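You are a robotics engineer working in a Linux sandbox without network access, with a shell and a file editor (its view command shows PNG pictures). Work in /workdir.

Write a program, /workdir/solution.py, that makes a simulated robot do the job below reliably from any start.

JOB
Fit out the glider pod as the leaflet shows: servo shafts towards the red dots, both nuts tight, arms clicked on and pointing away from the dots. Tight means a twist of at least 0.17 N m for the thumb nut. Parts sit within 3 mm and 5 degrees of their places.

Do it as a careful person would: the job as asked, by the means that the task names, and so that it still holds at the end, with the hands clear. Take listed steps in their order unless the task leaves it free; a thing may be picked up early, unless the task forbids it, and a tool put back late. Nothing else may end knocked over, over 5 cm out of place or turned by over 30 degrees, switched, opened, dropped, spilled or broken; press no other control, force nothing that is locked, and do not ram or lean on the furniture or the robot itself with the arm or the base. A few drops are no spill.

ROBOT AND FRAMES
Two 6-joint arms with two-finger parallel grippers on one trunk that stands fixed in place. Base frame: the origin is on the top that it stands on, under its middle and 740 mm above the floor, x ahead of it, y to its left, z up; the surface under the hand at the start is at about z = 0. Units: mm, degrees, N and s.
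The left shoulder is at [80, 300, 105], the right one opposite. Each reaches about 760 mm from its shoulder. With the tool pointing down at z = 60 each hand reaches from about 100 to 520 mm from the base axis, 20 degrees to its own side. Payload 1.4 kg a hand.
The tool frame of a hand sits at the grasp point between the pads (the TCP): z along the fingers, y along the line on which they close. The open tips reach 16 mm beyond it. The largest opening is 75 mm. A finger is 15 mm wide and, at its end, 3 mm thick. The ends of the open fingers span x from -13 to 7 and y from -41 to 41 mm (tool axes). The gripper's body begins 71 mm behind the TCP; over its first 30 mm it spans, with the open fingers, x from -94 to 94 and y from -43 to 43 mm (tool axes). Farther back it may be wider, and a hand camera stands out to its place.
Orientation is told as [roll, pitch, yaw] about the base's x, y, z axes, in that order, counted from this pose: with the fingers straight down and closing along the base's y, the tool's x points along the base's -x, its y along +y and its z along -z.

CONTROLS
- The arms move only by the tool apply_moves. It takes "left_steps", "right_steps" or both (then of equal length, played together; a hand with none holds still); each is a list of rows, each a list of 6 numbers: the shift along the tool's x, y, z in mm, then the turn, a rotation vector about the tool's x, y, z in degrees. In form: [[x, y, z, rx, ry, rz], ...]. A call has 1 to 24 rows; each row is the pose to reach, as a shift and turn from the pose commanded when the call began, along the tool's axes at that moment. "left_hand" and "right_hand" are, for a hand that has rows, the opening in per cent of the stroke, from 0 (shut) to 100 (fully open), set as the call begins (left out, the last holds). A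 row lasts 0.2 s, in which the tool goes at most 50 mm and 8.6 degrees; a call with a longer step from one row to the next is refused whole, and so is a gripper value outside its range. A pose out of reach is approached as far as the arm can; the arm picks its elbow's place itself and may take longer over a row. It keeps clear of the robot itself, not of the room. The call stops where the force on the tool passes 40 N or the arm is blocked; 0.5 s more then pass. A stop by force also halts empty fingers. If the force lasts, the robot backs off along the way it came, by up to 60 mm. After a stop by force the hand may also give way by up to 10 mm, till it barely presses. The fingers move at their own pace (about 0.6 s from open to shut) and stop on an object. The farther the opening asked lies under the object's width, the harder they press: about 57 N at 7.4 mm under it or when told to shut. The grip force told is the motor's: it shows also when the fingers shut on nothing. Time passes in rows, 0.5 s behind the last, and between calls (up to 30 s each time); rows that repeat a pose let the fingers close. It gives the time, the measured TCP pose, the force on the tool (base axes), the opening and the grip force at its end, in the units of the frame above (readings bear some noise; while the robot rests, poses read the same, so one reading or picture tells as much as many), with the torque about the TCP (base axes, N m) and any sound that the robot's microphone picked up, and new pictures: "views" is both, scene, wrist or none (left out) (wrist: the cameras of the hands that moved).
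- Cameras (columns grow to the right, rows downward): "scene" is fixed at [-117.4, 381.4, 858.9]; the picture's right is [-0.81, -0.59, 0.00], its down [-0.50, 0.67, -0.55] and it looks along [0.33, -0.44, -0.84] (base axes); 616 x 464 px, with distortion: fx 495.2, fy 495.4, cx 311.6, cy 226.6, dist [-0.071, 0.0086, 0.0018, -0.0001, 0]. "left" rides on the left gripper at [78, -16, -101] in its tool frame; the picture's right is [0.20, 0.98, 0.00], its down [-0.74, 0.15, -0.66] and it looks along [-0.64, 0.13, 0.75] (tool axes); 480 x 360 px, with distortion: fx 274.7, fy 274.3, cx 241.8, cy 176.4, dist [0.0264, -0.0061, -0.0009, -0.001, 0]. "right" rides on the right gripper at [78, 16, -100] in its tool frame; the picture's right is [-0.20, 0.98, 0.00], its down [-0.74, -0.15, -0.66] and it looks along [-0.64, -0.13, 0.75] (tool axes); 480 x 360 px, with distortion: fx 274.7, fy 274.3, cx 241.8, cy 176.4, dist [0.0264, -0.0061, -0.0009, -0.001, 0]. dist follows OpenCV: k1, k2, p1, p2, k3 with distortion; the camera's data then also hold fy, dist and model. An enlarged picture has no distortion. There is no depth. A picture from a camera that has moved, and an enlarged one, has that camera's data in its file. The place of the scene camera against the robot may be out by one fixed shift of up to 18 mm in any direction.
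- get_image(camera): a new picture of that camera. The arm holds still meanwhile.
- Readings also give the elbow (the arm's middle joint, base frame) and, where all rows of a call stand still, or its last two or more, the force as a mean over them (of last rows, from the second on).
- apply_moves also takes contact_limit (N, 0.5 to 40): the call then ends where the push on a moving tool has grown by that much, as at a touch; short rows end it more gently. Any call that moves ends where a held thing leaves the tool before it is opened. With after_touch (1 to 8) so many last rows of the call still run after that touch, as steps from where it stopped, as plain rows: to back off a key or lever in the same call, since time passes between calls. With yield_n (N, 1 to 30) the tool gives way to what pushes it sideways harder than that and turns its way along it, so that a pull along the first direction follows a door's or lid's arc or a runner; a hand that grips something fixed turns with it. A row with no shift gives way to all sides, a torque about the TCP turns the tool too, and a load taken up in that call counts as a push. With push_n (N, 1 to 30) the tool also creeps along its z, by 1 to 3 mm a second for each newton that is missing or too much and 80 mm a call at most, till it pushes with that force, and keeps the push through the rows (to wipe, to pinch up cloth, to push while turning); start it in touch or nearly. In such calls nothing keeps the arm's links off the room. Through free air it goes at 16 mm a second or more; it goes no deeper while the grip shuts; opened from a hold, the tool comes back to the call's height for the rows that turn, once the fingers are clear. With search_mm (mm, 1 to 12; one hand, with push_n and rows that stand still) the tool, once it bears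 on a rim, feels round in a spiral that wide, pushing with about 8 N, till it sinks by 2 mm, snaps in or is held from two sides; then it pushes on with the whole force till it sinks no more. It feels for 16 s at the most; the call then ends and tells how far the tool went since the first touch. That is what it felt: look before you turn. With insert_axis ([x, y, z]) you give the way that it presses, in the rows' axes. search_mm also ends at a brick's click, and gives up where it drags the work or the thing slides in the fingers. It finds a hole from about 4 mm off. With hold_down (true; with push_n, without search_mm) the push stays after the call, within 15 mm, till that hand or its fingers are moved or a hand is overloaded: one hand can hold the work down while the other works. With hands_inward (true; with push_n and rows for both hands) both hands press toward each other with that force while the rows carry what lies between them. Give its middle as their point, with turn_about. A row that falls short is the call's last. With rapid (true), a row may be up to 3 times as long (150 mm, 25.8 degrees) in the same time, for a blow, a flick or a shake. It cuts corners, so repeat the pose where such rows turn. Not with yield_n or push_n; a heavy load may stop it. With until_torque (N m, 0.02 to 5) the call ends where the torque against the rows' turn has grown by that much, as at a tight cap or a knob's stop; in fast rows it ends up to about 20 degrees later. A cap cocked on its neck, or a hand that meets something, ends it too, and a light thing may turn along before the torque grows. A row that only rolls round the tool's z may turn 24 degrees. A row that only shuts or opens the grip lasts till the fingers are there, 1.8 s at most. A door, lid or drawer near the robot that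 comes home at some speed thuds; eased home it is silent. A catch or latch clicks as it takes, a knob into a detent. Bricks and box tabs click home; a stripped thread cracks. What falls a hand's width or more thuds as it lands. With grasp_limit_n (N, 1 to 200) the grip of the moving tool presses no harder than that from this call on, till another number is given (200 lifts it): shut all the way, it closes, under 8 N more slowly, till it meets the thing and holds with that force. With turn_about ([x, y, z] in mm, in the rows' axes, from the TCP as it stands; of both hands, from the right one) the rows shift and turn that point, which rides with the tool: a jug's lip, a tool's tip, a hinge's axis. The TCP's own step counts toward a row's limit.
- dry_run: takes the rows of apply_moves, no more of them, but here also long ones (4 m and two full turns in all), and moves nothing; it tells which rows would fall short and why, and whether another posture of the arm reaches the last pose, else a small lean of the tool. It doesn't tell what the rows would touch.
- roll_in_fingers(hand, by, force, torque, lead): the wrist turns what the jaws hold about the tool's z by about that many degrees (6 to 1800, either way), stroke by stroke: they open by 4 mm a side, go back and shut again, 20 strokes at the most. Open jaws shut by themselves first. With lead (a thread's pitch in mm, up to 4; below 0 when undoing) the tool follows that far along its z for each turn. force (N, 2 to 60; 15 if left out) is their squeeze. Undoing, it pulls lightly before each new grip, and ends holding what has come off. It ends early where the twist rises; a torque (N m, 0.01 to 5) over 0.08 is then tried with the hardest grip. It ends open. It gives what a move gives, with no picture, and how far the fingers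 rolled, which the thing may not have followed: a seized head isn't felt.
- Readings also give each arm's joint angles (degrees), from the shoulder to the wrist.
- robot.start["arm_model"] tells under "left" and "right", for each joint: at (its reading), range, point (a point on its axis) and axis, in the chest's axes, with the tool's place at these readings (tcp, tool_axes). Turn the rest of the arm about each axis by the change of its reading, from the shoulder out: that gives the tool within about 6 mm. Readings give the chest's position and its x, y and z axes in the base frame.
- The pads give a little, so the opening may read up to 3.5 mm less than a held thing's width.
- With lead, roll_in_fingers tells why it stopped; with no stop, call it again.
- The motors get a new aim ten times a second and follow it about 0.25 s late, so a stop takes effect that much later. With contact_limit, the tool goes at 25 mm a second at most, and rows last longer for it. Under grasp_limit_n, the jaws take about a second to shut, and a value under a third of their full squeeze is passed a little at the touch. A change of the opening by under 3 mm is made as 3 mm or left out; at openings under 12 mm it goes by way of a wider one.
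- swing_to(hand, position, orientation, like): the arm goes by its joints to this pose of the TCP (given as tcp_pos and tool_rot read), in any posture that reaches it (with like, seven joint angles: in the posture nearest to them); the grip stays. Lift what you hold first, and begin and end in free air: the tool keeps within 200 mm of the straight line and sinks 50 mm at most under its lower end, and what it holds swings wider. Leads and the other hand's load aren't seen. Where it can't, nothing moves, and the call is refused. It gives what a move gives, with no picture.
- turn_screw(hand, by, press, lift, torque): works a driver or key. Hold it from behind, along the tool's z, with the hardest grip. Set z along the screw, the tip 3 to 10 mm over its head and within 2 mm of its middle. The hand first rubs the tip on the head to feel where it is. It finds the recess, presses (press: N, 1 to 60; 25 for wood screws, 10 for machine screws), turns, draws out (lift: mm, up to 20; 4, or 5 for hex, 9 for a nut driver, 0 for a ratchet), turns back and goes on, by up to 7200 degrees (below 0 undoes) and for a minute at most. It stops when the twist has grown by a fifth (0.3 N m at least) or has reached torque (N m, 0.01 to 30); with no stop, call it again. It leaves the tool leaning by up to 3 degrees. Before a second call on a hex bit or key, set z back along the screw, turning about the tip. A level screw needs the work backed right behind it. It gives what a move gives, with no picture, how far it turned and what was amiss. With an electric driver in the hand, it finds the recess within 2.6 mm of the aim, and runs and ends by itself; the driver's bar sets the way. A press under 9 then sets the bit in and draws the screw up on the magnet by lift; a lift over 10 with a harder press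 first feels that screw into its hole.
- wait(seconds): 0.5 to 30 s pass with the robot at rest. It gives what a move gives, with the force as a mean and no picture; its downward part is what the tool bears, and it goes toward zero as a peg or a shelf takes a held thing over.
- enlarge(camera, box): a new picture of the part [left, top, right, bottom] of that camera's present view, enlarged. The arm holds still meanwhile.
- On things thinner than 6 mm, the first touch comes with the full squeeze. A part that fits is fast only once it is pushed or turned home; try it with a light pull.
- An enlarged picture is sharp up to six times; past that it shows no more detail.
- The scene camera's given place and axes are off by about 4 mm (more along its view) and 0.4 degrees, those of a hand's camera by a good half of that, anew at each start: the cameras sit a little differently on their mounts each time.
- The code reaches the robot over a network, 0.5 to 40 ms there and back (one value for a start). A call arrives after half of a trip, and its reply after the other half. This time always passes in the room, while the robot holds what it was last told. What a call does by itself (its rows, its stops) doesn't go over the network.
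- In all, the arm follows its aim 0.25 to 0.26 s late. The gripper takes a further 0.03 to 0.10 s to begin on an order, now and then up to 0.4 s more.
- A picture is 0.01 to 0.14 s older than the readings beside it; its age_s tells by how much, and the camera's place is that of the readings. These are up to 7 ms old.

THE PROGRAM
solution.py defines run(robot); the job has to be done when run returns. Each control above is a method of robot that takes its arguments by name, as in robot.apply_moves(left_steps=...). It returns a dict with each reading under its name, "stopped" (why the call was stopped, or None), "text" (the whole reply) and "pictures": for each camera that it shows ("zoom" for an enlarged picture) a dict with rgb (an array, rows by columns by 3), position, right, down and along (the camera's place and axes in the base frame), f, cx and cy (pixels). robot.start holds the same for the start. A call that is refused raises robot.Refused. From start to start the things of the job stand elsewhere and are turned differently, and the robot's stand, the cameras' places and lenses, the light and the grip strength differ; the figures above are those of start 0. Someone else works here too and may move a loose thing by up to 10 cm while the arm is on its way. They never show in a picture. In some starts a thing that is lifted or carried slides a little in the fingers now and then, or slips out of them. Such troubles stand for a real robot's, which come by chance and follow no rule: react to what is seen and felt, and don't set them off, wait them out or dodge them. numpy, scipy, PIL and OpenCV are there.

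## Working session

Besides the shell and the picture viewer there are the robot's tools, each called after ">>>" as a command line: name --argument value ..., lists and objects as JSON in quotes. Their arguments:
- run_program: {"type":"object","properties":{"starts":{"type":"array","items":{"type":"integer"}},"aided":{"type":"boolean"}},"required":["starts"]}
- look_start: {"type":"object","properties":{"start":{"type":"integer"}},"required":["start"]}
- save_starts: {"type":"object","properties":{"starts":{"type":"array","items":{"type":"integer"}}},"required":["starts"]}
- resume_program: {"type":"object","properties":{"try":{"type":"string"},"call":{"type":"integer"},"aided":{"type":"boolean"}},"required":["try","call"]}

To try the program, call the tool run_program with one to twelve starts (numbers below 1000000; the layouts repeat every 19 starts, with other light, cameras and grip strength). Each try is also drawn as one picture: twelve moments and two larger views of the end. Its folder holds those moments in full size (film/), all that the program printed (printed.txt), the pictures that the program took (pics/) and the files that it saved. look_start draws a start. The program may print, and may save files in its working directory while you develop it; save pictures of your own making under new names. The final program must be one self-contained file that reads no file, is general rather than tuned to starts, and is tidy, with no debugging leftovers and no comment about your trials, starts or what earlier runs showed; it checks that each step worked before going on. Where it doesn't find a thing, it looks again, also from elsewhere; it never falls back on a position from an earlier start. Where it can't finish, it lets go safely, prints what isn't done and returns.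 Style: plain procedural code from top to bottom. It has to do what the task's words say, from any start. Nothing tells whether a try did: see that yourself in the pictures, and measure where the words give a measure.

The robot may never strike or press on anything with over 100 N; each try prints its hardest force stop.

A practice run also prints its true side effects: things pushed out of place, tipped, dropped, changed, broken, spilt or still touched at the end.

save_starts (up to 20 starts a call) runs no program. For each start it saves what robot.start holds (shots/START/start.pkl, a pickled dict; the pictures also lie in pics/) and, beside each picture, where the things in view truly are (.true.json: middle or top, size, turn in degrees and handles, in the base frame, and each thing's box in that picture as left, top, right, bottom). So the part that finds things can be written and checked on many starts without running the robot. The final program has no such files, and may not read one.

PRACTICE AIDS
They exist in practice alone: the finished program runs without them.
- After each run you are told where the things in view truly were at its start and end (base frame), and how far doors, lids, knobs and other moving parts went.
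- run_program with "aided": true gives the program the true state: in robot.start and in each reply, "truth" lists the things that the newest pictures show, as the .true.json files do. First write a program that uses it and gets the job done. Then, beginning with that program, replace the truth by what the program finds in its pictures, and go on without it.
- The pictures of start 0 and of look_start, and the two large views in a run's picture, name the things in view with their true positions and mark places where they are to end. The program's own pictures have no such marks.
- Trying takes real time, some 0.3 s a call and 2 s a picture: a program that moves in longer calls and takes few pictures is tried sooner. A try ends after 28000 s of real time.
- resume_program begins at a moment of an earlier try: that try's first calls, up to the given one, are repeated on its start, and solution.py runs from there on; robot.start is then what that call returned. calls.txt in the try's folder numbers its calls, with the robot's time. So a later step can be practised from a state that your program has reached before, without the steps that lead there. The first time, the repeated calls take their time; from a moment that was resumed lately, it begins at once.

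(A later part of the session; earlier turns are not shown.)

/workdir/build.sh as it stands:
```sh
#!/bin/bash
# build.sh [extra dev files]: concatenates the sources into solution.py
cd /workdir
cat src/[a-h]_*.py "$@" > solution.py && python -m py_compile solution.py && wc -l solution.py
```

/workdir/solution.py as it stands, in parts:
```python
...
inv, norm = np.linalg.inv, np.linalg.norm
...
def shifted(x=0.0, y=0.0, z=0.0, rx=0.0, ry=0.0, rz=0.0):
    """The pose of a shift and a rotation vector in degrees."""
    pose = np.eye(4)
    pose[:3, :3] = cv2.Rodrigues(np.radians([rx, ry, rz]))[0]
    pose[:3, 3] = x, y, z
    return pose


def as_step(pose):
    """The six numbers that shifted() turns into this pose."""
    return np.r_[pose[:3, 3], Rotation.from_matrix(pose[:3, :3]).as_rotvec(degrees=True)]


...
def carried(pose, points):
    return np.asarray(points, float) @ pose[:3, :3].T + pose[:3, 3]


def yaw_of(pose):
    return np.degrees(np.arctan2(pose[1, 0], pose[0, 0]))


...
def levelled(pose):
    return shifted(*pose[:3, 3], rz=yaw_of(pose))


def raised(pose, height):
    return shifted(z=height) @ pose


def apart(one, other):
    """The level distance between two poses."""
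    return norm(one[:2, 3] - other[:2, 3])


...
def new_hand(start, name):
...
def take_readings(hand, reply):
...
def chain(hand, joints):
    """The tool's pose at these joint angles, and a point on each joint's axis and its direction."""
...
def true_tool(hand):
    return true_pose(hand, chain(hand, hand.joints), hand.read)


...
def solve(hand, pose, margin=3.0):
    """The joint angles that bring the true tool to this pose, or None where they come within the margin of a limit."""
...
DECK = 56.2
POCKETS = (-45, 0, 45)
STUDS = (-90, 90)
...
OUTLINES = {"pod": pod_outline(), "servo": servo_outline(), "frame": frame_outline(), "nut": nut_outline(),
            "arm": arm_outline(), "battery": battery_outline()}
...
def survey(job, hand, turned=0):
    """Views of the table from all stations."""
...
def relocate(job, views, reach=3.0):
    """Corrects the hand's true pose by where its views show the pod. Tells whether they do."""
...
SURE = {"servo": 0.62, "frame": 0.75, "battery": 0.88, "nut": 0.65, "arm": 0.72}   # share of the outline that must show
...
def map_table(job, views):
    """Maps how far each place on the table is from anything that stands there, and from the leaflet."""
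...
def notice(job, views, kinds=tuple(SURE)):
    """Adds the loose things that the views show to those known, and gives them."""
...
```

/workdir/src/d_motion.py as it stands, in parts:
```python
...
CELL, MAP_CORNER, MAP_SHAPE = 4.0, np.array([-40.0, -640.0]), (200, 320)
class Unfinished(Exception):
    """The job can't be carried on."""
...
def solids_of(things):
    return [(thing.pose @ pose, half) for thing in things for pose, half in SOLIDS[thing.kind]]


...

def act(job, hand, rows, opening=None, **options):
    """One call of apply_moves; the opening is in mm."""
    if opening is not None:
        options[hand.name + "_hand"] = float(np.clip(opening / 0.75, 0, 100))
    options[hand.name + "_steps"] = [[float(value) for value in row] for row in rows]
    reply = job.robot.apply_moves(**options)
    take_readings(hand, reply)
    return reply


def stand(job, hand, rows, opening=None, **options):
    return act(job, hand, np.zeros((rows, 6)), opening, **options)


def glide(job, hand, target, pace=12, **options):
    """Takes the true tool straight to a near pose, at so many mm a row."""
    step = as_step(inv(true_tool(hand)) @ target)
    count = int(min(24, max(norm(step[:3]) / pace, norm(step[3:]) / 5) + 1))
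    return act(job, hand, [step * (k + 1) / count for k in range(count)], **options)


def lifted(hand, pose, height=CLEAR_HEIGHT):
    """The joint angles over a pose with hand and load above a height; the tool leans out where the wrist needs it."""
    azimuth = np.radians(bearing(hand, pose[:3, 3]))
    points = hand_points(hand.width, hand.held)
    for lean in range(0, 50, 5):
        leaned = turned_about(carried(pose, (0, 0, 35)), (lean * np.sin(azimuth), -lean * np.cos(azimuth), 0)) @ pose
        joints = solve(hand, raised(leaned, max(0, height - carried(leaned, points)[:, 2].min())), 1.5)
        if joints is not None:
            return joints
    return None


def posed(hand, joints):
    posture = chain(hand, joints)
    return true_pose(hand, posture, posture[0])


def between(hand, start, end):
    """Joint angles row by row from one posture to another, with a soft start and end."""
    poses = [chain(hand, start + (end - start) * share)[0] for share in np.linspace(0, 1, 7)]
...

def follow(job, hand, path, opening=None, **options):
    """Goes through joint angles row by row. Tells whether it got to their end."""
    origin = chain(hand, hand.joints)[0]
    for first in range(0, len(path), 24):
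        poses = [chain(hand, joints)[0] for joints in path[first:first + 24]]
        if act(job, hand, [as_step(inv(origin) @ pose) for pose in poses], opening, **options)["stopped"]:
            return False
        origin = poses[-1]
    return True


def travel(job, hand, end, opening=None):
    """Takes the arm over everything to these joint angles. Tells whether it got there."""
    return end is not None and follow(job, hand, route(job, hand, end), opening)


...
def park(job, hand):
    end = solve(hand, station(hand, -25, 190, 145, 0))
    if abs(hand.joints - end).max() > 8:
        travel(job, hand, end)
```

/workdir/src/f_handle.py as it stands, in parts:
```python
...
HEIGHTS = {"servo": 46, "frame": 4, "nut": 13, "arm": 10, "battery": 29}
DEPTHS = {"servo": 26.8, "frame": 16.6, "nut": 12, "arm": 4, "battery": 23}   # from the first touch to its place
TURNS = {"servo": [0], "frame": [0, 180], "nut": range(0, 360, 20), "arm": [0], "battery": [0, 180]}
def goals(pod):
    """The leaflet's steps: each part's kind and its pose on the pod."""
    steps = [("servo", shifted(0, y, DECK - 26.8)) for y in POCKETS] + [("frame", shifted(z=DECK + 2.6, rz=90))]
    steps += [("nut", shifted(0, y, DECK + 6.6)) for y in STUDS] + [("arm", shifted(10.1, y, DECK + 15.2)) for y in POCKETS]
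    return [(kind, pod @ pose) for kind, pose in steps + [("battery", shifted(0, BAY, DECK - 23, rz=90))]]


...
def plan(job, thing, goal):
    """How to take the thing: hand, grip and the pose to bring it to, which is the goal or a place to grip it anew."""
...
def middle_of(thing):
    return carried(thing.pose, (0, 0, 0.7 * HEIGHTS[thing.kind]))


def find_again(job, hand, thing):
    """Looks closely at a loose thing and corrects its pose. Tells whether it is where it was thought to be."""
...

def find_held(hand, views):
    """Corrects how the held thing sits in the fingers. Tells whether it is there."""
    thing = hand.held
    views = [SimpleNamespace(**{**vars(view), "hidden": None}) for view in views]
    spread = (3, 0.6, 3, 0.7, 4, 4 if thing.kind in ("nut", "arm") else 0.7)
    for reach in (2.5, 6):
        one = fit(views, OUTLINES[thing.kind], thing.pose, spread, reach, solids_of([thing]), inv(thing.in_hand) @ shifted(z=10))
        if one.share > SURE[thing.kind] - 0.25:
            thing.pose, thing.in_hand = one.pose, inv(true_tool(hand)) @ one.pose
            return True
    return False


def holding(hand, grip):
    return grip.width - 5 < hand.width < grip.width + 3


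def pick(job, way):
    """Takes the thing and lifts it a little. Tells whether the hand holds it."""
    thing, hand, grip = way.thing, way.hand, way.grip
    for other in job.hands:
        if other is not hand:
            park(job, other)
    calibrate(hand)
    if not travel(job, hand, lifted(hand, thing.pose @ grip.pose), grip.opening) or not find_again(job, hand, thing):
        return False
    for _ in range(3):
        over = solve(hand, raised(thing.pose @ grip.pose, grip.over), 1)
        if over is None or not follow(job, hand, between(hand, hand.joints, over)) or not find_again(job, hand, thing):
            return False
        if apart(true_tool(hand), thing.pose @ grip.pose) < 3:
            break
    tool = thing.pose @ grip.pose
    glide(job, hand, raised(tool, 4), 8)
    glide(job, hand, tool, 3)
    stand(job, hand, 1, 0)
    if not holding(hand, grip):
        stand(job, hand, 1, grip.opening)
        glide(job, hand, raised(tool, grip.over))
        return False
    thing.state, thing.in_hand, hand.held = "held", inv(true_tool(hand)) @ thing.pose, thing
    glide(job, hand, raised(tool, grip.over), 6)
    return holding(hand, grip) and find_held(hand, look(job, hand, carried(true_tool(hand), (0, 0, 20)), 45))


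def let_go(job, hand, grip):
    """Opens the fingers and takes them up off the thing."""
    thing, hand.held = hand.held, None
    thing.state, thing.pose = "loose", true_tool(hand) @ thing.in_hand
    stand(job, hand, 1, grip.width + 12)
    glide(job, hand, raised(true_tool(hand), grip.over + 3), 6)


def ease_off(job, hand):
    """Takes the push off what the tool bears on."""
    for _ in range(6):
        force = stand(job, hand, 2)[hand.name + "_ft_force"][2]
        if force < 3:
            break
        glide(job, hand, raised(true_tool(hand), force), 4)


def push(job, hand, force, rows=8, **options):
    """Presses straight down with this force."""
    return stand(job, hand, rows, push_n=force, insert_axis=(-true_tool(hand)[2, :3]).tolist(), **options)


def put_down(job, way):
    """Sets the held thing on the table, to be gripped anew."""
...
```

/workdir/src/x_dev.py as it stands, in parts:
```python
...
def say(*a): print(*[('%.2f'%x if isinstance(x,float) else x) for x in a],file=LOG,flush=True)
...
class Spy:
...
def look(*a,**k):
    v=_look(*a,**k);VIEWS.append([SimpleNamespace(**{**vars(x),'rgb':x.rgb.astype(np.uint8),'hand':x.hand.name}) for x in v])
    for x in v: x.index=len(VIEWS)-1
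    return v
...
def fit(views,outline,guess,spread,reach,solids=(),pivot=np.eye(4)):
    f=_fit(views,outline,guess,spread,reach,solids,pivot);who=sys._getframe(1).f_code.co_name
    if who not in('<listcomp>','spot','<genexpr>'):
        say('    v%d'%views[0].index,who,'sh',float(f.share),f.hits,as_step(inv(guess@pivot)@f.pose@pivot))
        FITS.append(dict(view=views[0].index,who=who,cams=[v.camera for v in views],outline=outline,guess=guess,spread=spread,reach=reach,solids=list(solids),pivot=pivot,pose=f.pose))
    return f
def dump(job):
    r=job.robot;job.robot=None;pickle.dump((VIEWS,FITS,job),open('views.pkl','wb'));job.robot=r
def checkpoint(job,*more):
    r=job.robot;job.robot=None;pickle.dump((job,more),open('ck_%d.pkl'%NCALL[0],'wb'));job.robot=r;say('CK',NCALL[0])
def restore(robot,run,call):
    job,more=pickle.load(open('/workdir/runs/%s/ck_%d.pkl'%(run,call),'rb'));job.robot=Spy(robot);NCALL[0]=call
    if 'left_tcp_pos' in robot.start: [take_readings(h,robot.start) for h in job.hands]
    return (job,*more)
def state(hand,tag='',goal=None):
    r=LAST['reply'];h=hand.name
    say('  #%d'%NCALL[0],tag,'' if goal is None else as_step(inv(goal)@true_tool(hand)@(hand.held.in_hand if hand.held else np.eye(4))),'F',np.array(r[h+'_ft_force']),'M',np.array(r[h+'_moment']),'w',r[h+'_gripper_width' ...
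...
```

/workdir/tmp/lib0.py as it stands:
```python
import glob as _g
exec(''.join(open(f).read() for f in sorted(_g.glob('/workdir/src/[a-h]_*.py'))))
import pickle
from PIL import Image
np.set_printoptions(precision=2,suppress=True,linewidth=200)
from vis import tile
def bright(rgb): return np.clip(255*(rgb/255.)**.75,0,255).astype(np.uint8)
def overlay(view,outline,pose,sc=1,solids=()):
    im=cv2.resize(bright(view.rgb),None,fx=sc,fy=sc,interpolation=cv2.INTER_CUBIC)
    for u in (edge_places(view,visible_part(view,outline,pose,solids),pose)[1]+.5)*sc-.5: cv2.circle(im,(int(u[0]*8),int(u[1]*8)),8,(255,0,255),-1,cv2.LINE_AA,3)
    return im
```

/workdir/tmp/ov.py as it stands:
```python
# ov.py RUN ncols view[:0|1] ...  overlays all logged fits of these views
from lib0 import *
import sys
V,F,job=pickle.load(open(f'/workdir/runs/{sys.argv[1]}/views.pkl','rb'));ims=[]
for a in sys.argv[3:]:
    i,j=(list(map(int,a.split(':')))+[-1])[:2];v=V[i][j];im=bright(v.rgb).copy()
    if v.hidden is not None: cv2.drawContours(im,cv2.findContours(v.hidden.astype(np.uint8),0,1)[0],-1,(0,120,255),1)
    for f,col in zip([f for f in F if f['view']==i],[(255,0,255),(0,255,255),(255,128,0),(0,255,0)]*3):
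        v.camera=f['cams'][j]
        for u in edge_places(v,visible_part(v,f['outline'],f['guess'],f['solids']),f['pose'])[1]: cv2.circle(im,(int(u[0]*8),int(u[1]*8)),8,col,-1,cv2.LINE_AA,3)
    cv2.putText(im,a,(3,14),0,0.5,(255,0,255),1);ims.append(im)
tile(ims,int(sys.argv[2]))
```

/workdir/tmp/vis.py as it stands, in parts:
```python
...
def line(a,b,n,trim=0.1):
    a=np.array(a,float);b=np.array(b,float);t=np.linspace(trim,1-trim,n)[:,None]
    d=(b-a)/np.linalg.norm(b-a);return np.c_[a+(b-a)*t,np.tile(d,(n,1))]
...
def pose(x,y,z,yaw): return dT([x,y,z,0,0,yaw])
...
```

View /workdir/tmp/a.png

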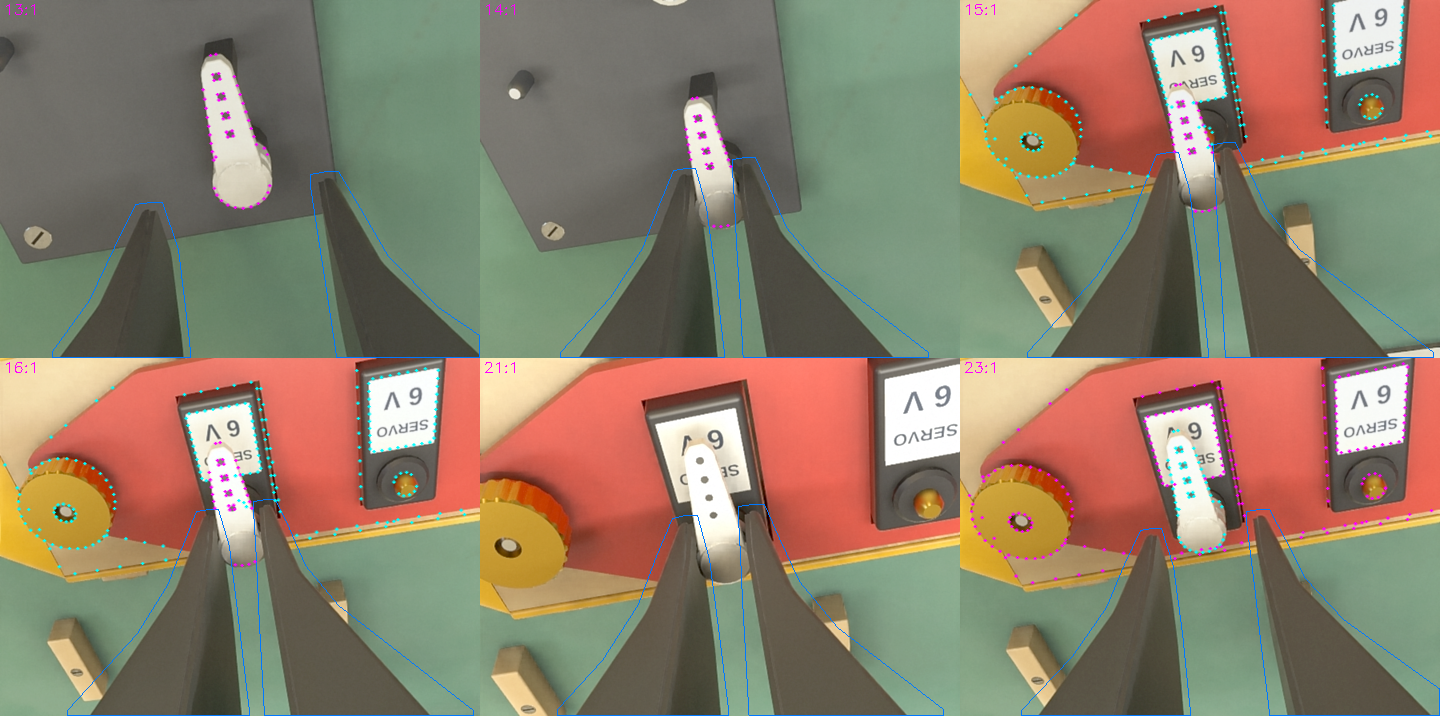

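```bash
cd /workdir && python - <<'EOF'
p='/workdir/src/d_motion.py';s=open(p).read()
a=s.index("def act(");b=s.index("def lifted(")
s=s[:a]+'''def act(job, hand, rows, opening=None, **options):
    """One call of apply_moves; the opening is in mm."""
    if opening is not None:
        options[hand.name + "_hand"] = float(np.clip(opening / 0.75, 0, 100))
    options[hand.name + "_steps"] = [[float(value) for value in row] for row in rows]
    reply = job.robot.apply_moves(**options)
    take_readings(hand, reply)
    job.heard += [line for line in reply["text"].splitlines() if line.strip().startswith("heard")]
    return reply


def stand(job, hand, rows, opening=None, **options):
    return act(job, hand, np.zeros((rows, 6)), opening, **options)


def trace(job, hand, corners, pace, opening=None, **options):
    """Goes through read poses, at most so many mm a row. Tells whether it got to their end."""
    poses = corners[:1]
    for corner in corners[1:]:
        last, step = poses[-1], as_step(inv(poses[-1]) @ corner)
        count = int(max(norm(step[:3]) / pace, norm(step[3:]) / 7.2)) + 1
        poses += [last @ shifted(*step * (k + 1) / count) for k in range(count)]
    for first in range(0, len(poses) - 1, 24):
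        rows = [as_step(inv(poses[first]) @ pose) for pose in poses[first + 1:first + 25]]
        if act(job, hand, rows, opening, **options)["stopped"]:
            return False
    return True


def glide(job, hand, target, pace=12, **options):
    """Takes the true tool straight to a near pose."""
    return trace(job, hand, [true_tool(hand), target], pace, **options)


def rise(job, hand, height, pace=6):
    """Takes the tool straight up, or with a height below 0 down."""
    return glide(job, hand, raised(true_tool(hand), height), pace)


def follow(job, hand, path, opening=None, **options):
    """Goes through joint angles row by row."""
    return trace(job, hand, [chain(hand, joints)[0] for joints in [hand.joints] + path], 48, opening, **options)


'''+s[b:]
a=s.index("def follow(job, hand, path, opening=None, **options):\n    \"\"\"Goes through joint angles row by row. Tells");b=s.index("def travel(")
s=s[:a]+s[b:]
s=s.replace("Goes through read poses, at most","Goes from the first of these poses, where it is, through the others, at most")
open(p,'w').write(s)

p='/workdir/src/f_handle.py';s=open(p).read()
s=s.replace('''steps = [("servo", shifted(0, y, DECK - 26.8)) for y in POCKETS] + [("frame", shifted(z=DECK + 2.6, rz=90))]
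    steps += [("nut", shifted(0, y, DECK + 6.6)) for y in STUDS] + [("arm", shifted(10.1, y, DECK + 15.2)) for y in POCKETS]''',
'''steps = [("servo", shifted(0, y, DECK - 27.1)) for y in POCKETS] + [("frame", shifted(z=DECK + 2.2, rz=90))]
    steps += [("nut", shifted(0, y, DECK + 6.1)) for y in STUDS] + [("arm", shifted(10.1, y, DECK + 14.5)) for y in POCKETS]''')
s=s.replace('DEPTHS = {"servo": 26.8, "frame": 16.6, "nut": 12, "arm": 4, "battery": 23}','DEPTHS = {"servo": 27, "frame": 17, "nut": 12.5, "arm": 4.5, "battery": 23}')
a=s.index("def find_held(");b=s.index("def holding(")
s=s[:a]+'''def find_held(hand, views):
    """Corrects how the held thing sits in the fingers. Tells whether it is there."""
    thing = hand.held
    views = [SimpleNamespace(**{**vars(view), "hidden": None}) for view in views]
    pivot = inv(thing.in_hand) @ shifted(z=10)
    tries = [((3, 0.6, 3, 0.7, 4, 0.7), 2.5, 4), ((4, 1, 4, 1, 8, 2), 6, 99)]
    if thing.kind in ("nut", "arm"):   # too small to tell depth from tilt: both are kept unless the thing has slid
        tries = [((1, 1, 0.02, 0.1, 0.05, 4), 2.5, 1.2), ((3, 1, 3, 0.3, 4, 4), 3, 4), ((4, 1, 4, 1, 8, 4), 6, 99)]
    for spread, reach, shift in tries:
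        one = fit(views, OUTLINES[thing.kind], thing.pose, spread, reach, solids_of([thing]), pivot)
        if one.share > SURE[thing.kind] - 0.22 and norm(one.pose[:3, 3] - thing.pose[:3, 3]) < shift:
            thing.pose, thing.in_hand = one.pose, inv(true_tool(hand)) @ one.pose
            return True
    return False


'''+s[b:]
a=s.index("    thing.state, thing.in_hand, hand.held = \"held\"")
s=s[:a]+'''    thing.state, thing.in_hand, hand.held = "held", inv(true_tool(hand)) @ thing.pose, thing
    thing.in_hand[1, 3] = 0
    glide(job, hand, raised(tool, grip.over), 6)
    return holding(hand, grip) and find_held(hand, look(job, hand, middle_of(thing), 45))


def let_go(job, hand, grip):
    """Opens the fingers and takes them up off the thing."""
    if hand.held:
        hand.held.state, hand.held = "loose", None
    stand(job, hand, 1, grip.width + 12)
    rise(job, hand, grip.over + 3)


def put_down(job, way):
    """Sets the held thing on the table, to be gripped anew."""
    thing, hand = way.thing, way.hand
    tool = way.pose @ inv(thing.in_hand)
    if not travel(job, hand, solve(hand, raised(tool, way.grip.over), 0.5)) or not holding(hand, way.grip):
        return
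    find_held(hand, look(job, hand, middle_of(thing), 45))
    tool = way.pose @ inv(thing.in_hand)
    glide(job, hand, raised(tool, 5), 6)
    glide(job, hand, raised(tool, -4), 2)
    let_go(job, hand, way.grip)
    thing.pose = levelled(thing.pose)
    find_again(job, hand, thing)
'''
open(p,'w').write(s)
EOF
cat > src/g_fit.py <<'EOF'


# ---------------------------------------------------------------- fitting the parts

PITCH, TIGHT = 0.8, 0.3   # of the thumb nuts, in mm and N m
# How far over its place a part may stand when the fingers have brought it in, and the push that gets it there.
ENTERED = {"servo": (1.8, 10), "frame": (1.8, 10), "nut": (6.5, 6), "arm": (2.2, 8), "battery": (10, 25)}


def line_up(job, hand, pose):
    """Brings the held thing down to a pose close over the pod, by sight of both. Tells whether it could see them."""
    located, thing = False, hand.held
    stops = [shifted(z=height) for height in (8, 4, 2, 0, 0, 0)]
    if thing.kind == "frame":   # it hides the pod, which is therefore looked at from beside
        stops.insert(0, shifted(-55, 0, 10))
    for stop in stops:
        glide(job, hand, stop @ pose @ inv(thing.in_hand), 8)
        views = look(job, hand, middle_of(thing), 45)
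        if not find_held(hand, views):
            return False
        located |= relocate(job, views)
        miss = as_step(inv(pose) @ thing.pose)
        if stop[2, 3] < 4 and norm(miss[:2]) < 0.6 and abs(miss[3:]).max() < 0.6:
            break
    return located


def height_over(way):
    return way.thing.pose[2, 3] - way.pose[2, 3]


def push(job, hand, force, **options):
    """Presses straight down with this force."""
    return stand(job, hand, 8, push_n=force, insert_axis=(-true_tool(hand)[2, :3]).tolist(), **options)


def ease_off(job, hand):
    """Takes the push off what the tool bears on."""
    for _ in range(6):
        force = stand(job, hand, 2)[hand.name + "_ft_force"][2]
        if force < 3:
            break
        rise(job, hand, force, 4)


def enter(job, way):
    """Lowers the part into its place, feeling for it where it lands on a rim. Tells whether it went in."""
    hand, (slack, force) = way.hand, ENTERED[way.thing.kind]
    for _ in range(3):
        if not holding(hand, way.grip) or not line_up(job, hand, raised(way.pose, DEPTHS[way.thing.kind] + 2)):
            return False
        rise(job, hand, slack - 5.5 - height_over(way), 2.5)
        if height_over(way) > slack:
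            push(job, hand, force)
        if height_over(way) > slack:
            push(job, hand, force, search_mm=3)
        ease_off(job, hand)
        if height_over(way) < slack:
            return True
        rise(job, hand, DEPTHS[way.thing.kind] + 8 - height_over(way), 4)
    return False


def roll_range(hand, tool):
    """How far the tool can roll from this pose, backward and forward."""
    limits = []
    for step in (-5, 5):
        angle = 0
        while abs(angle) < 80 and solve(hand, tool @ shifted(rz=angle + step), 3) is not None:
            angle += step
        limits.append(angle)
    return limits


def roll_of(hand, tool):
    return yaw_of(inv(tool) @ true_tool(hand))


def roll_to(job, hand, tool, angle, **options):
    """Rolls about the axis of this pose to an angle from it. Tells whether it got there."""
    start = roll_of(hand, tool)
    angles = np.linspace(start, angle, int(abs(angle - start) / 7) + 2)[1:]
    path = [solve(hand, tool @ shifted(rz=one), 0) for one in angles]
    return follow(job, hand, [joints for joints in path if joints is not None], **options)


def twist(job, hand, turn):
    """Rolls the tool by a few degrees. Gives the torque against it."""
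    return act(job, hand, [(0, 0, 0, 0, 0, turn)] * 4)[hand.name + "_moment"][2]


def screw_down(job, way):
    """Turns the nut that the hand holds on its stud, stroke by stroke. Tells whether it got tight."""
    hand, height = way.hand, height_over(way)
    back, forth = roll_range(hand, raised(way.pose, height / 2) @ way.grip.pose)
    hand.held, way.thing.state, idle = None, "loose", []
    for _ in range(3600 // (forth - back) + 2):
        tool = raised(way.pose, height) @ way.grip.pose
        start = roll_of(hand, tool)
        free = roll_to(job, hand, raised(tool, -1), forth, until_torque=0.15)
        if free:
            idle.append(twist(job, hand, 1))
        while not free and roll_of(hand, tool) < forth and holding(hand, way.grip):
            if twist(job, hand, 3) > np.median(idle or [0.1]) + TIGHT:
                return True
        height = max(0, height - PITCH * (roll_of(hand, tool) - start) / 360)
        stand(job, hand, 1, way.grip.width + 10)
        roll_to(job, hand, tool, back)
        glide(job, hand, tool @ shifted(rz=back))
        stand(job, hand, 1, 0)
        if not holding(hand, way.grip):
            break
    return False


def click_on(job, way):
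    """Pushes the arm onto its shaft, ever harder, till it snaps. Tells whether it did."""
    for force in (11, 15, 20, 27):
        if not any("snap" in sound or "click" in sound for sound in job.heard):
            push(job, way.hand, force)
    ease_off(job, way.hand)
    return any("snap" in sound or "click" in sound for sound in job.heard)


def press_home(job, way):
    """Presses the battery to the bottom of its bay with the shut fingers."""
    stand(job, way.hand, 1, 4)
    glide(job, way.hand, raised(way.pose @ way.grip.pose, way.grip.over + 2), 6)
    rise(job, way.hand, -10, 2.5)
    push(job, way.hand, 28)
    ease_off(job, way.hand)
    rise(job, way.hand, 22)
    stand(job, way.hand, 1, 50)


def in_place(job, hand, thing, goal):
    """Looks how a part lies on the pod. Tells whether that is as it should."""
    views = look(job, hand, carried(goal, (0, 0, HEIGHTS[thing.kind])), 45)
    relocate(job, views)
    spread = (0.3, 0.3, 3, 0.3, 0.3, 1) if thing.kind == "nut" else (2, 2, 3, 2, 2, 3)
    thing.pose = goal
    one = fit(views, OUTLINES[thing.kind], goal, spread, 4, solids_of(job.things))
    thing.pose, miss = one.pose, as_step(inv(goal) @ one.pose)
    return one.share > 0.6 and norm(miss[:2]) < 2 and abs(miss[2]) < 1.6 and abs(miss[3:]).max() < 3.5


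def install(job, way):
    """Takes the held part to the pod and makes it fast. Tells whether it is in its place."""
    thing, hand = way.thing, way.hand
    job.heard = []
    if not travel(job, hand, lifted(hand, raised(way.pose, DEPTHS[thing.kind]) @ inv(thing.in_hand))) or not enter(job, way):
        return False
    fast = screw_down(job, way) if thing.kind == "nut" else click_on(job, way) if thing.kind == "arm" else True
    let_go(job, hand, way.grip)
    if thing.kind == "battery":
        press_home(job, way)
    return in_place(job, hand, thing, way.pose) and fast
EOF
cat > src/h_main.py <<'EOF'


# ---------------------------------------------------------------- the job

def choose(job, kind, goal):
    """The best way to bring a loose part of this kind to the goal; where there is none, it looks around anew."""
    for turned in (6, -10, 14, None):
        ways = [plan(job, thing, goal) for thing in job.things if thing.kind == kind and thing.state == "loose"]
        ways = [way for way in ways if way]
        if ways:
            return min(ways, key=lambda way: way.cost)
        if turned is not None:
            views = [view for hand in job.hands for view in survey(job, hand, turned)]
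            map_table(job, views)
            notice(job, views)
    raise Unfinished("no %s is to be found within reach" % kind)


def empty_hand(job, way):
    """Sets down what is still in the fingers, or forgets what has left them."""
    thing, hand = way.thing, way.hand
    if hand.held and holding(hand, way.grip):
        raise Unfinished("stuck with a %s" % thing.kind)
    if hand.held:
        job.things.remove(thing)
        hand.held = None


def fit_part(job, kind, goal):
    for _ in range(8):
        way = choose(job, kind, goal)
        if pick(job, way):
            if not way.final:
                put_down(job, way)
            elif install(job, way):
                way.thing.state = "fitted"
                return
        empty_hand(job, way)
    raise Unfinished("the %s doesn't go into its place" % kind)


def new_job(robot):
    return SimpleNamespace(
        robot=robot, hands=[new_hand(robot.start, name) for name in ("left", "right")], things=[], heard=[],
        free=np.zeros(MAP_SHAPE, bool), bright=np.zeros(MAP_SHAPE, bool), leaflet_distance=np.full(MAP_SHAPE, 500.0))


def run(robot):
    job = new_job(robot)
    try:
        take_stock(job)
        for kind, goal in goals(job.pod.pose):
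            fit_part(job, kind, goal)
        print("The pod is fitted out.")
    except (Unfinished, robot.Refused) as trouble:
        print("Not done:", trouble)
    for hand in job.hands:
        park(job, hand)
EOF
cat > src/x_exp.py <<'EOF'
def spy(name,after):
    f=globals()[name]
    def g(*a,**k):
        r=f(*a,**k);after(r,*a,**k);return r
    globals()[name]=g
spy('twist',lambda r,job,hand,turn: say('    twist',turn,r,hand.width))
spy('choose',lambda w,job,kind,goal: say('WAY #%d'%NCALL[0],kind,w.hand.name,w.grip.width,w.grip.lean,w.final,w.thing.pose[:3,3],float(yaw_of(w.thing.pose))))
spy('pick',lambda r,job,w: state(w.hand,'pick %s'%r))
spy('line_up',lambda r,job,h,p: state(h,'lined %s'%r,p))
spy('push',lambda r,job,h,f,**k: state(h,'push %s %s'%(f,k or ''),LAST['goal']))
spy('enter',lambda r,job,w: state(w.hand,'enter %s'%r,w.pose))
spy('screw_down',lambda r,job,w: say('  screw',r))
spy('click_on',lambda r,job,w: state(w.hand,'click %s'%r,w.pose))
spy('in_place',lambda r,job,h,t,g: say('  in_place',r,as_step(inv(g)@t.pose)))
spy('survey',lambda r,job,h,*a: say('  survey',h.name))
spy('take_stock',lambda r,job: (say('stock',[(t.kind,*np.round(t.pose[:2,3]).astype(int).tolist()) for t in job.things]),checkpoint(job)))
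spy('fit_part',lambda r,job,k,g: checkpoint(job))
_install=install
def install(job,way): LAST['goal']=way.pose;return _install(job,way)
_new_job=new_job
def new_job(robot):
    if RESUME:
        job=restore(robot,*RESUME)[0];job.heard=[]
    else: job=_new_job(Spy(robot))
    LAST['job']=job;return job
_take_stock=take_stock
def take_stock(job):
    if not RESUME: _take_stock(job)
_fit_part=fit_part
def fit_part(job,kind,goal):
    if not any(t.state=='fitted' and t.kind==kind and apart(t.pose,goal)<15 for t in job.things): _fit_part(job,kind,goal)
_run=run
def run(robot):
    try: _run(robot)
    finally: dump(LAST['job']);say('END',NCALL[0])
EOF
cat > dev.sh <<'EOF'
#!/bin/bash
# dev.sh [RUN CALL]: builds the logging version, optionally resuming from a checkpoint
cd /workdir
if [ -n "$1" ]; then echo "RESUME=('$1',$2)" > src/x_res.py; else echo "RESUME=None" > src/x_res.py; fi
./build.sh src/x_dev.py src/x_exp.py src/x_res.py; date
EOF
chmod +x dev.sh; ./dev.sh 018_start1 734; python -m pyflakes solution.py 2>/dev/null | head
```

```text
1329 solution.py
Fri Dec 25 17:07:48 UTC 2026
```

>>> resume_program --try "018_start1" --call 734 --aided true

```text
start 1: the program ran to its end; ended at 1413 s after 327 calls; force stops 0; side effects: pod battery is still touched; picture: runs/019_start1/film.png
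truly, at the start (base frame, mm): standard servo middle [464.0, 234.0, 23.0], turned 32.0 degrees; standard servo middle [395.0, 51.0, 23.0], turned -107.0 degrees; standard servo middle [419.0, 136.0, 23.0], turned -106.0 degrees; clamp frame middle [414.0, -85.0, 18.0], turned -90.0 degrees; receiver battery middle [397.0, 225.0, 15.0], turned 45.0 degrees; servo arm middle [282.0, -243.0, 21.0], turned -90.0 degrees; servo arm middle [334.0, -243.0, 21.0], turned -90.0 degrees; servo arm middle [386.0, -243.0, 21.0], turned -90.0 degrees; thumb nut middle [483.0, -55.0, 7.0], turned 13.0 degrees; thumb nut middle [243.0, -318.0, 7.0], turned -38.0 degrees; top spar middle [394.0, 343.0, 15.0], turned 0.0 degrees; top spar middle [394.0, 374.0, 15.0], turned 0.0 degrees; trailing edge strip middle [394.0, 405.0, 18.0], turned 0.0 degrees; leading edge strip middle [394.0, 436.0, 20.0], turned 0.0 degrees; slotted spar middle [394.0, 467.0, 19.0], turned 0.0 degrees; slotted spar middle [394.0, 498.0, 19.0], turned 0.0 degrees
truly, at the end (base frame, mm): standard servo middle [285.0, 45.0, 53.0], turned -90.0 degrees; standard servo middle [285.0, 0.0, 53.0], turned -90.0 degrees; standard servo middle [285.0, -45.0, 53.0], turned -90.0 degrees; clamp frame middle [286.0, 1.0, 60.0], turned 90.0 degrees; receiver battery middle [234.0, 373.0, 125.0], turned -154.0 degrees; servo arm middle [285.0, 45.0, 76.0], turned -89.0 degrees; servo arm middle [285.0, 0.0, 76.0], turned -90.0 degrees; servo arm middle [285.0, -45.0, 76.0], turned -90.0 degrees; thumb nut middle [285.0, 90.0, 69.0], turned 153.0 degrees; thumb nut middle [285.0, -90.0, 69.0], turned 58.0 degrees; top spar middle [394.0, 374.0, 15.0], turned 0.0 degrees; trailing edge strip middle [394.0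, 405.0, 18.0], turned 0.0 degrees; top spar middle [394.0, 343.0, 15.0], turned 0.0 degrees; leading edge strip middle [394.0, 436.0, 20.0], turned 0.0 degrees; slotted spar middle [394.0, 467.0, 19.0], turned 0.0 degrees; slotted spar middle [394.0, 498.0, 19.0], turned 0.0 degrees
Not done: stuck with a battery
```

```bash
cd /workdir; d=$(ls -d runs/* | tail -1); echo $d; cat $d/log.txt ; cat $d/printed.txt | tail
```

```text
runs/019_start1
WAY #734 arm right 11.60 0 True [ 328.57 -243.49   18.1 ] -1.85
    v0 find_again sh 0.96 96 [-0.02  1.52 -1.51  0.21  0.34 -0.3 ]
    v1 find_again sh 0.92 92 [ 0.1   0.87 -1.14  0.26  0.51  0.46]
    v2 find_held sh 0.85 85 [ 0.33 -0.12 -0.   -0.    0.   -0.45]
  #749 pick True  F [-0.2 -0.4 -1.2] M [-0.01 -0.01 -0.01] w 11.40 54.60 t 1095.90
    v3 find_held sh 0.75 75 [ 0.01 -0.29  0.   -0.    0.    0.97]
    v3 relocate sh 0.87 541 [ 0.17 -0.04 -0.26  0.17 -0.27  0.15]
    v4 find_held sh 0.70 70 [-0.    0.01  0.   -0.    0.   -0.05]
    v4 relocate sh 0.85 534 [-0.14  0.07 -0.04 -0.06  0.08 -0.  ]
    v5 find_held sh 0.72 72 [ 0.01 -0.09  0.   -0.    0.    0.25]
    v5 relocate sh 0.86 528 [ 0.02  0.04 -0.06  0.04 -0.06  0.01]
    v6 find_held sh 0.69 69 [-0.04  0.18  0.    0.    0.   -0.66]
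    v6 relocate sh 0.84 534 [-0.05 -0.19 -0.25 -0.1   0.04  0.01]
    v7 find_held sh 0.72 72 [-0.   -0.16  0.    0.   -0.    0.53]
    v7 relocate sh 0.84 534 [ 0.29  0.04  0.18  0.02 -0.07 -0.02]
  #770 lined True [ 0.18 -0.44 -1.05 -0.1  -0.11 -0.54] F [-0.3  0.  -0.5] M [ 0.   -0.01  0.02] w 11.40 55.10 t 1108.10
  #774 enter True [-0.25 -0.14  1.35  0.   -0.21 -0.45] F [ 0.   0.4 -0.7] M [-0.03  0.02  0.  ] w 11.40 54.50 t 1112.10
  #775 push 11  [-0.27  0.64 -0.27  1.41 -1.26 -0.45] F [2.2 0.8 9.3] M [-0.14 -0.04 -0.05] w 11.40 54.80 t 1114.20
  #776 apply_moves   heard: snap
  #776 push 15  [-0.49  0.66 -1.67  1.92 -1.55 -0.55] F [ 1.9  0.8 15.5] M [-0.26  0.    0.05] w 11.40 55.00 t 1116.30
  #781 click True [-0.22  0.21 -0.76  1.31 -1.07 -0.55] F [-3.3 -4.   2.3] M [0.   0.02 0.05] w 11.40 54.50 t 1121.30
    v8 relocate sh 0.88 545 [-0.09 -0.09  0.31  0.17  0.01  0.06]
    v8 in_place sh 0.88 88 [ 0.02  0.04 -0.43  0.41  0.7   0.44]
  in_place True [ 0.02  0.04 -0.43  0.41  0.7   0.44]
CK 786
WAY #786 arm right 11.60 0 True [ 276.99 -241.08   16.24] -2.61
    v9 find_again sh 0.96 96 [ 0.04  0.55 -0.28  0.17  0.24  0.76]
    v10 find_again sh 0.93 93 [-0.17 -0.04 -1.17  0.27  0.53  0.16]
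    v11 find_held sh 0.78 78 [ 0.02 -0.06 -0.   -0.   -0.   -0.91]
  #801 pick True  F [ 0.9  1.3 -0.4] M [0.   0.01 0.01] w 11.40 55.00 t 1136.80
    v12 find_held sh 0.66 66 [ 0.03 -0.48  0.   -0.    0.    1.48]
    v12 relocate sh 0.88 584 [ 0.28 -0.22 -0.28 -0.02  0.09 -0.13]
    v13 find_held sh 0.63 63 [ 0.03  0.02  0.   -0.    0.    0.01]
    v13 relocate sh 0.89 573 [ 0.   -0.14 -0.34  0.    0.06  0.02]
    v14 find_held sh 0.65 65 [-0.04  0.07  0.   -0.    0.   -0.2 ]
    v14 relocate sh 0.89 561 [-0.73  0.02  0.14 -0.05 -0.09  0.08]
    v15 find_held sh 0.67 67 [-0.04  0.    0.    0.   -0.   -0.02]
    v15 relocate sh 0.86 560 [ 0.34 -0.11  0.05 -0.04  0.01 -0.02]
    v16 find_held sh 0.66 66 [ 0.05 -0.06  0.    0.    0.    0.23]
    v16 relocate sh 0.85 551 [-0.48 -0.29 -0.21 -0.03  0.03  0.06]
  #822 lined True [-0.1   0.57 -1.22 -0.02  0.06  0.02] F [0.4 1.2 1. ] M [-0.03 -0.01 -0.01] w 11.40 55.20 t 1149.70
  #824 enter True [-0.28  0.47  0.69  0.08 -0.13  0.02] F [0.5 0.6 1.5] M [-0.01  0.   -0.03] w 11.40 55.00 t 1152.00
  #825 push 11  [-1.2   0.95 -0.61  1.49 -0.78 -0.  ] F [1.5 1.8 9.7] M [-0.11 -0.04 -0.01] w 11.40 55.30 t 1154.10
  #826 push 15  [-1.23  1.33 -1.44  2.49 -1.04 -0.11] F [ 4.3  1.5 13.9] M [-0.18 -0.07  0.01] w 11.40 55.30 t 1156.20
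  #827 apply_moves   heard: snap
  #827 push 20  [-1.18  0.99 -2.7   3.1  -1.52 -0.1 ] F [ 3.1  0.5 18.3] M [-0.37 -0.04 -0.03] w 11.40 55.30 t 1158.30
  #836 click True [-1.1   0.97 -1.02  1.18 -0.4  -0.11] F [-3.6 -4.4  0.6] M [-0.03 -0.02  0.01] w 11.40 54.40 t 1167.20
    v17 relocate sh 0.88 556 [ 0.32  0.11  0.39  0.14 -0.02 -0.07]
    v17 in_place sh 0.86 86 [ 0.72 -0.1  -1.64 -1.17 -0.42  0.84]
  in_place False [ 0.72 -0.1  -1.64 -1.17 -0.42  0.84]
WAY #841 arm left 11.60 0 True [290.21  46.82  69.06] -0.97
    v18 find_again sh 0.86 86 [-0.85  0.14  1.14 -0.08  0.21 -0.12]
    v19 find_again sh 0.85 85 [-0.27 -0.2  -0.24 -0.07  0.07 -0.37]
  #854 apply_moves   heard: pop
    v20 find_held sh 0.75 75 [-0.    0.04  0.    0.    0.   -0.23]
  #857 pick True  F [ 0.9 -0.3 -0.8] M [-0.02  0.    0.03] w 11.40 54.70 t 1187.80
    v21 find_held sh 0.78 78 [ 0.01 -0.06  0.    0.01  0.    0.2 ]
    v21 relocate sh 0.86 534 [ 0.18 -0.28  0.24 -0.03  0.09  0.19]
    v22 find_held sh 0.74 74 [-0.02  0.04  0.    0.    0.   -0.11]
    v22 relocate sh 0.86 531 [-0.22 -0.03  0.05 -0.03  0.01 -0.09]
    v23 find_held sh 0.72 72 [-0.   -0.05  0.    0.    0.    0.21]
    v23 relocate sh 0.86 528 [-0.04  0.14 -0.12  0.09  0.02 -0.08]
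  #870 lined True [-0.27 -0.1   2.21  0.13 -0.11 -0.3 ] F [ 0.  -0.7  0.5] M [0.03 0.   0.03] w 11.40 54.90 t 1194.50
  #874 enter True [-0.43  0.21  0.91  0.13 -0.21 -0.3 ] F [-0.4  0.5 -0.5] M [-0.08 -0.04  0.03] w 11.40 54.80 t 1198.90
  #875 push 11  [-0.24 -0.33 -0.22 -0.88 -0.86 -0.3 ] F [ 4.1 -2.5 11.1] M [ 0.07 -0.09  0.06] w 11.40 54.70 t 1201.00
  #876 push 15  [-0.71 -0.78 -0.78 -1.97 -1.33 -0.22] F [ 0.   1.3 13.1] M [ 0.06 -0.02 -0.01] w 11.40 55.40 t 1203.10
  #877 apply_moves   heard: snap
  #877 push 20  [-0.42 -0.3  -1.99 -2.58 -1.61 -0.13] F [ 2.5  0.2 18.9] M [ 0.18 -0.02 -0.02] w 11.40 55.20 t 1205.20
  #886 click True [-0.3  -0.52 -0.78 -0.55  0.21 -0.21] F [-1.4  2.1  1.5] M [-0.01 -0.07 -0.03] w 11.40 54.90 t 1213.90
    v24 relocate sh 0.85 535 [ 0.31 -0.36 -0.04 -0.16 -0.13  0.13]
    v24 in_place sh 0.86 86 [-0.32  0.22 -0.03 -0.15  0.09  0.19]
  in_place True [-0.32  0.22 -0.03 -0.15  0.09  0.19]
CK 891
WAY #891 battery left 29 0 True [397.79 222.83  -0.49] 43.84
    v25 find_again sh 1.00 96 [ 3.7   2.96 -1.07 -0.39 -1.1  -0.26]
    v26 find_again sh 1.00 96 [ 0.11 -0.08  0.33 -0.23 -1.32  0.06]
    v27 find_held sh 1.00 96 [ 0.32  0.26  0.16  0.13 -1.66  0.11]
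  #906 pick True  F [ 0.2 -0.2 -2.3] M [-0.03  0.    0.03] w 28.10 55.40 t 1229.40
    v28 find_held sh 1.00 96 [-0.04  0.01  0.05 -0.02 -0.07  0.03]
    v28 relocate sh 0.83 192 [-0.05  0.04 -0.03  0.33 -0.29  0.24]
    v29 find_held sh 1.00 96 [ 0.04 -0.01 -0.06  0.1   0.05 -0.01]
    v29 relocate sh 0.84 194 [ 0.27  0.27  0.17  0.19 -0.04 -0.09]
    v30 find_held sh 1.00 96 [-0.02  0.01  0.04 -0.09 -0.04  0.03]
    v30 relocate sh 0.83 182 [ 0.65  0.72  0.35  0.28 -0.17 -0.12]
    v31 find_held sh 1.00 96 [-0.02  0.    0.03 -0.05 -0.01 -0.  ]
    v31 relocate sh 0.81 151 [-0.09 -0.01  0.16 -0.03 -0.09 -0.05]
    v32 find_held sh 1.00 96 [-0.01 -0.01 -0.01  0.   -0.03 -0.  ]
    v32 relocate sh 0.82 152 [-0.51 -0.31 -0.12 -0.04 -0.03  0.07]
  #928 lined True [-0.19  0.46 -0.1  -0.14  0.08  0.1 ] F [-0.6  0.3 -1.3] M [ 0.    0.02 -0.02] w 28.10 55.20 t 1246.60
  #930 enter True [ 1.5   0.89  7.56 -0.05 -0.22  0.08] F [-0.1  0.4  1.8] M [-0.08 -0.02 -0.03] w 28.10 55.00 t 1249.90
  #936 push 28  [ -0.65  -1.31  52.78  -0.23 179.01   4.26] F [-2.  -1.2 25.3] M [ 0.04  0.12 -0.06] w 4.90 0.80 t 1257.50
    v33 relocate sh 0.87 305 [ 0.05  0.02 -0.81 -0.4   0.52 -0.01]
    v33 in_place sh 0.96 92 [ 1.9   0.81  5.89  0.05 -1.71 -0.16]
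  in_place False [ 1.9   0.81  5.89  0.05 -1.71 -0.16]
WAY #948 battery left 29 0 True [283.54 152.29  39.09] -91.97
    v34 find_again sh 0.88 84 [-2.15 -0.95  0.6   0.01  0.09  0.47]
    v35 find_again sh 0.88 84 [-0.36 -0.58  0.28  0.01  0.04 -0.42]
    v36 find_held sh 0.86 83 [ 0.56  0.59 -0.63  0.08  3.18 -0.45]
  #964 pick True  F [-0.3 -0.4 -2.8] M [-0.08 -0.06  0.01] w 28.10 55.10 t 1286.60
    v37 find_held sh 0.76 73 [ 0.83 -0.02 -0.05  0.05  0.47 -0.09]
    v37 relocate sh 0.78 237 [-0.74 -0.43  0.16 -0.14 -0.15  0.24]
    v38 find_held sh 0.70 67 [ 1.14 -0.02 -0.17 -0.03 -2.12  0.29]
    v38 relocate sh 0.70 204 [ 0.65  0.2  -0.44  0.07  0.19 -0.18]
    v39 find_held sh 0.73 70 [-1.07  0.01  0.14  0.03  1.84 -0.21]
    v39 relocate sh 0.81 202 [-0.7  -0.1   0.47  0.17 -0.1   0.11]
    v40 find_held sh 0.71 68 [ 1.58 -0.02 -0.1   0.01 -3.01  0.39]
    v40 relocate sh 0.74 186 [ 0.81  0.39 -0.46 -0.11  0.08 -0.21]
    v41 find_held sh 0.70 67 [-0.22  0.   -0.04 -0.03 -0.11  0.03]
    v41 relocate sh 0.76 172 [-0.57 -0.3   0.7  -0.01 -0.21  0.23]
    v42 find_held sh 0.71 68 [ 0.08 -0.01  0.01 -0.03 -0.25  0.05]
    v42 relocate sh 0.81 187 [-0.01 -0.16 -0.28  0.09  0.12 -0.02]
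  #990 lined True [-0.58  0.41 -0.15 -0.07  0.43  0.18] F [-0.7  1.7 -1.7] M [-0.03  0.01 -0.02] w 28.10 55.30 t 1307.10
  #992 push 25  [-1.13 -0.38 19.05 -2.09  1.66  0.3 ] F [ 0.1 -0.3 23.3] M [-0.63  0.39 -0.09] w 28.10 54.50 t 1311.60
  #993 apply_moves   the left tool went since the first touch: [0.1, 0.4, 0.0]
  #993 push 25 {'search_mm': 3} [ 0.09 -0.9  19.73 -2.59  1.88  1.11] F [-1.7  0.9  8.1] M [-0.33  0.07 -0.1 ] w 28.10 55.50 t 1328.30
    v43 find_held sh 0.70 67 [-0.06  0.03  0.03 -0.02  0.01  0.01]
    v43 relocate sh 0.80 206 [ 0.   -0.52 -0.34 -0.24  0.08  0.  ]
    v44 find_held sh 0.69 66 [-0.18 -0.02  0.02 -0.03  0.12  0.01]
    v44 relocate sh 0.75 182 [-0.26  0.26 -0.21 -0.03  0.04  0.03]
    v45 find_held sh 0.71 68 [ 0.33  0.03  0.03 -0.02 -0.91  0.16]
    v45 relocate sh 0.79 184 [ 0.33  0.26  0.32  0.07 -0.06 -0.11]
    v46 find_held sh 0.70 67 [ 0.02 -0.01 -0.   -0.03  0.14 -0.01]
    v46 relocate sh 0.81 174 [ 0.28  0.47  0.4   0.19 -0.19 -0.07]
    v47 find_held sh 0.70 67 [-0.06  0.01  0.04 -0.02  0.09 -0.02]
    v47 relocate sh 0.80 178 [ 0.15 -0.02  0.06  0.14 -0.02  0.04]
  #1019 lined True [ 0.06  0.57  0.29 -0.24 -0.04  0.15] F [-0.9  1.1 -1.3] M [ 0.03 -0.03  0.  ] w 28.10 54.60 t 1343.10
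  #1021 push 25  [-1.17 -0.82 19.4  -2.16  1.18 -0.05] F [-0.7 -0.2 22.3] M [-0.66  0.38 -0.07] w 28.10 54.60 t 1347.60
  #1022 apply_moves   the left tool went since the first touch: [0.6, 0.3, -0.3]
  #1022 push 25 {'search_mm': 3} [ 0.12 -1.46 19.62 -1.85  1.65 -0.07] F [ 0.5 -0.5 10.6] M [-0.32  0.18  0.04] w 28.10 54.40 t 1364.30
    v48 find_held sh 0.70 67 [-0.06  0.01  0.   -0.03 -0.01  0.  ]
    v48 relocate sh 0.72 174 [-0.51 -0.69 -0.14 -0.29  0.12  0.17]
    v49 find_held sh 0.70 67 [ 0.03 -0.   -0.02 -0.03  0.   -0.  ]
    v49 relocate sh 0.76 189 [-0.19 -0.04 -0.59 -0.13  0.21 -0.01]
    v50 find_held sh 0.68 65 [-0.3  -0.01  0.   -0.01  0.19 -0.04]
    v50 relocate sh 0.83 182 [-0.04  0.04  0.51  0.14 -0.27  0.02]
    v51 find_held sh 0.74 71 [-1.1   0.03  0.16  0.04  3.   -0.42]
    v51 relocate sh 0.80 176 [ 0.37  0.49  0.17  0.17 -0.07 -0.11]
    v52 find_held sh 0.70 67 [ 1.09 -0.01 -0.09 -0.03 -1.82  0.23]
    v52 relocate sh 0.74 190 [ 0.61  0.14 -0.59 -0.02  0.14 -0.19]
    v53 find_held sh 0.69 66 [ 0.05 -0.01 -0.07 -0.02 -0.82  0.13]
    v53 relocate sh 0.74 173 [-1.02 -0.4   0.33 -0.04 -0.03  0.3 ]
  #1050 lined True [ 1.24 -0.29 -0.11  0.    1.25  0.36] F [-0.7  0.5 -1.4] M [-0.01  0.    0.01] w 28.10 54.10 t 1379.50
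  #1052 push 25  [ 0.07 -0.72 18.23 -2.31  2.69  0.41] F [ 1.2  0.7 22.5] M [-0.64  0.38 -0.07] w 28.10 54.10 t 1384.00
  #1053 apply_moves   the left tool went since the first touch: [-0.1, 0.7, -0.3]
  #1053 push 25 {'search_mm': 3} [ 1.61 -0.84 18.31 -1.95  2.9   1.89] F [-2.3  2.6  8.2] M [-0.41  0.11 -0.16] w 28.10 54.70 t 1400.70
  #1059 enter False [ 6.15  3.49 26.79  0.08  1.2   1.76] F [-1.3  1.  -1.3] M [0.   0.03 0.01] w 28.10 54.80 t 1406.40
END 1061
Not done: stuck with a battery
```

```bash
cd /workdir/tmp; python ov.py 019_start1 3 26:1 32:1 33:1 35:1 36:1 42:1
```

```text
(no output)
```

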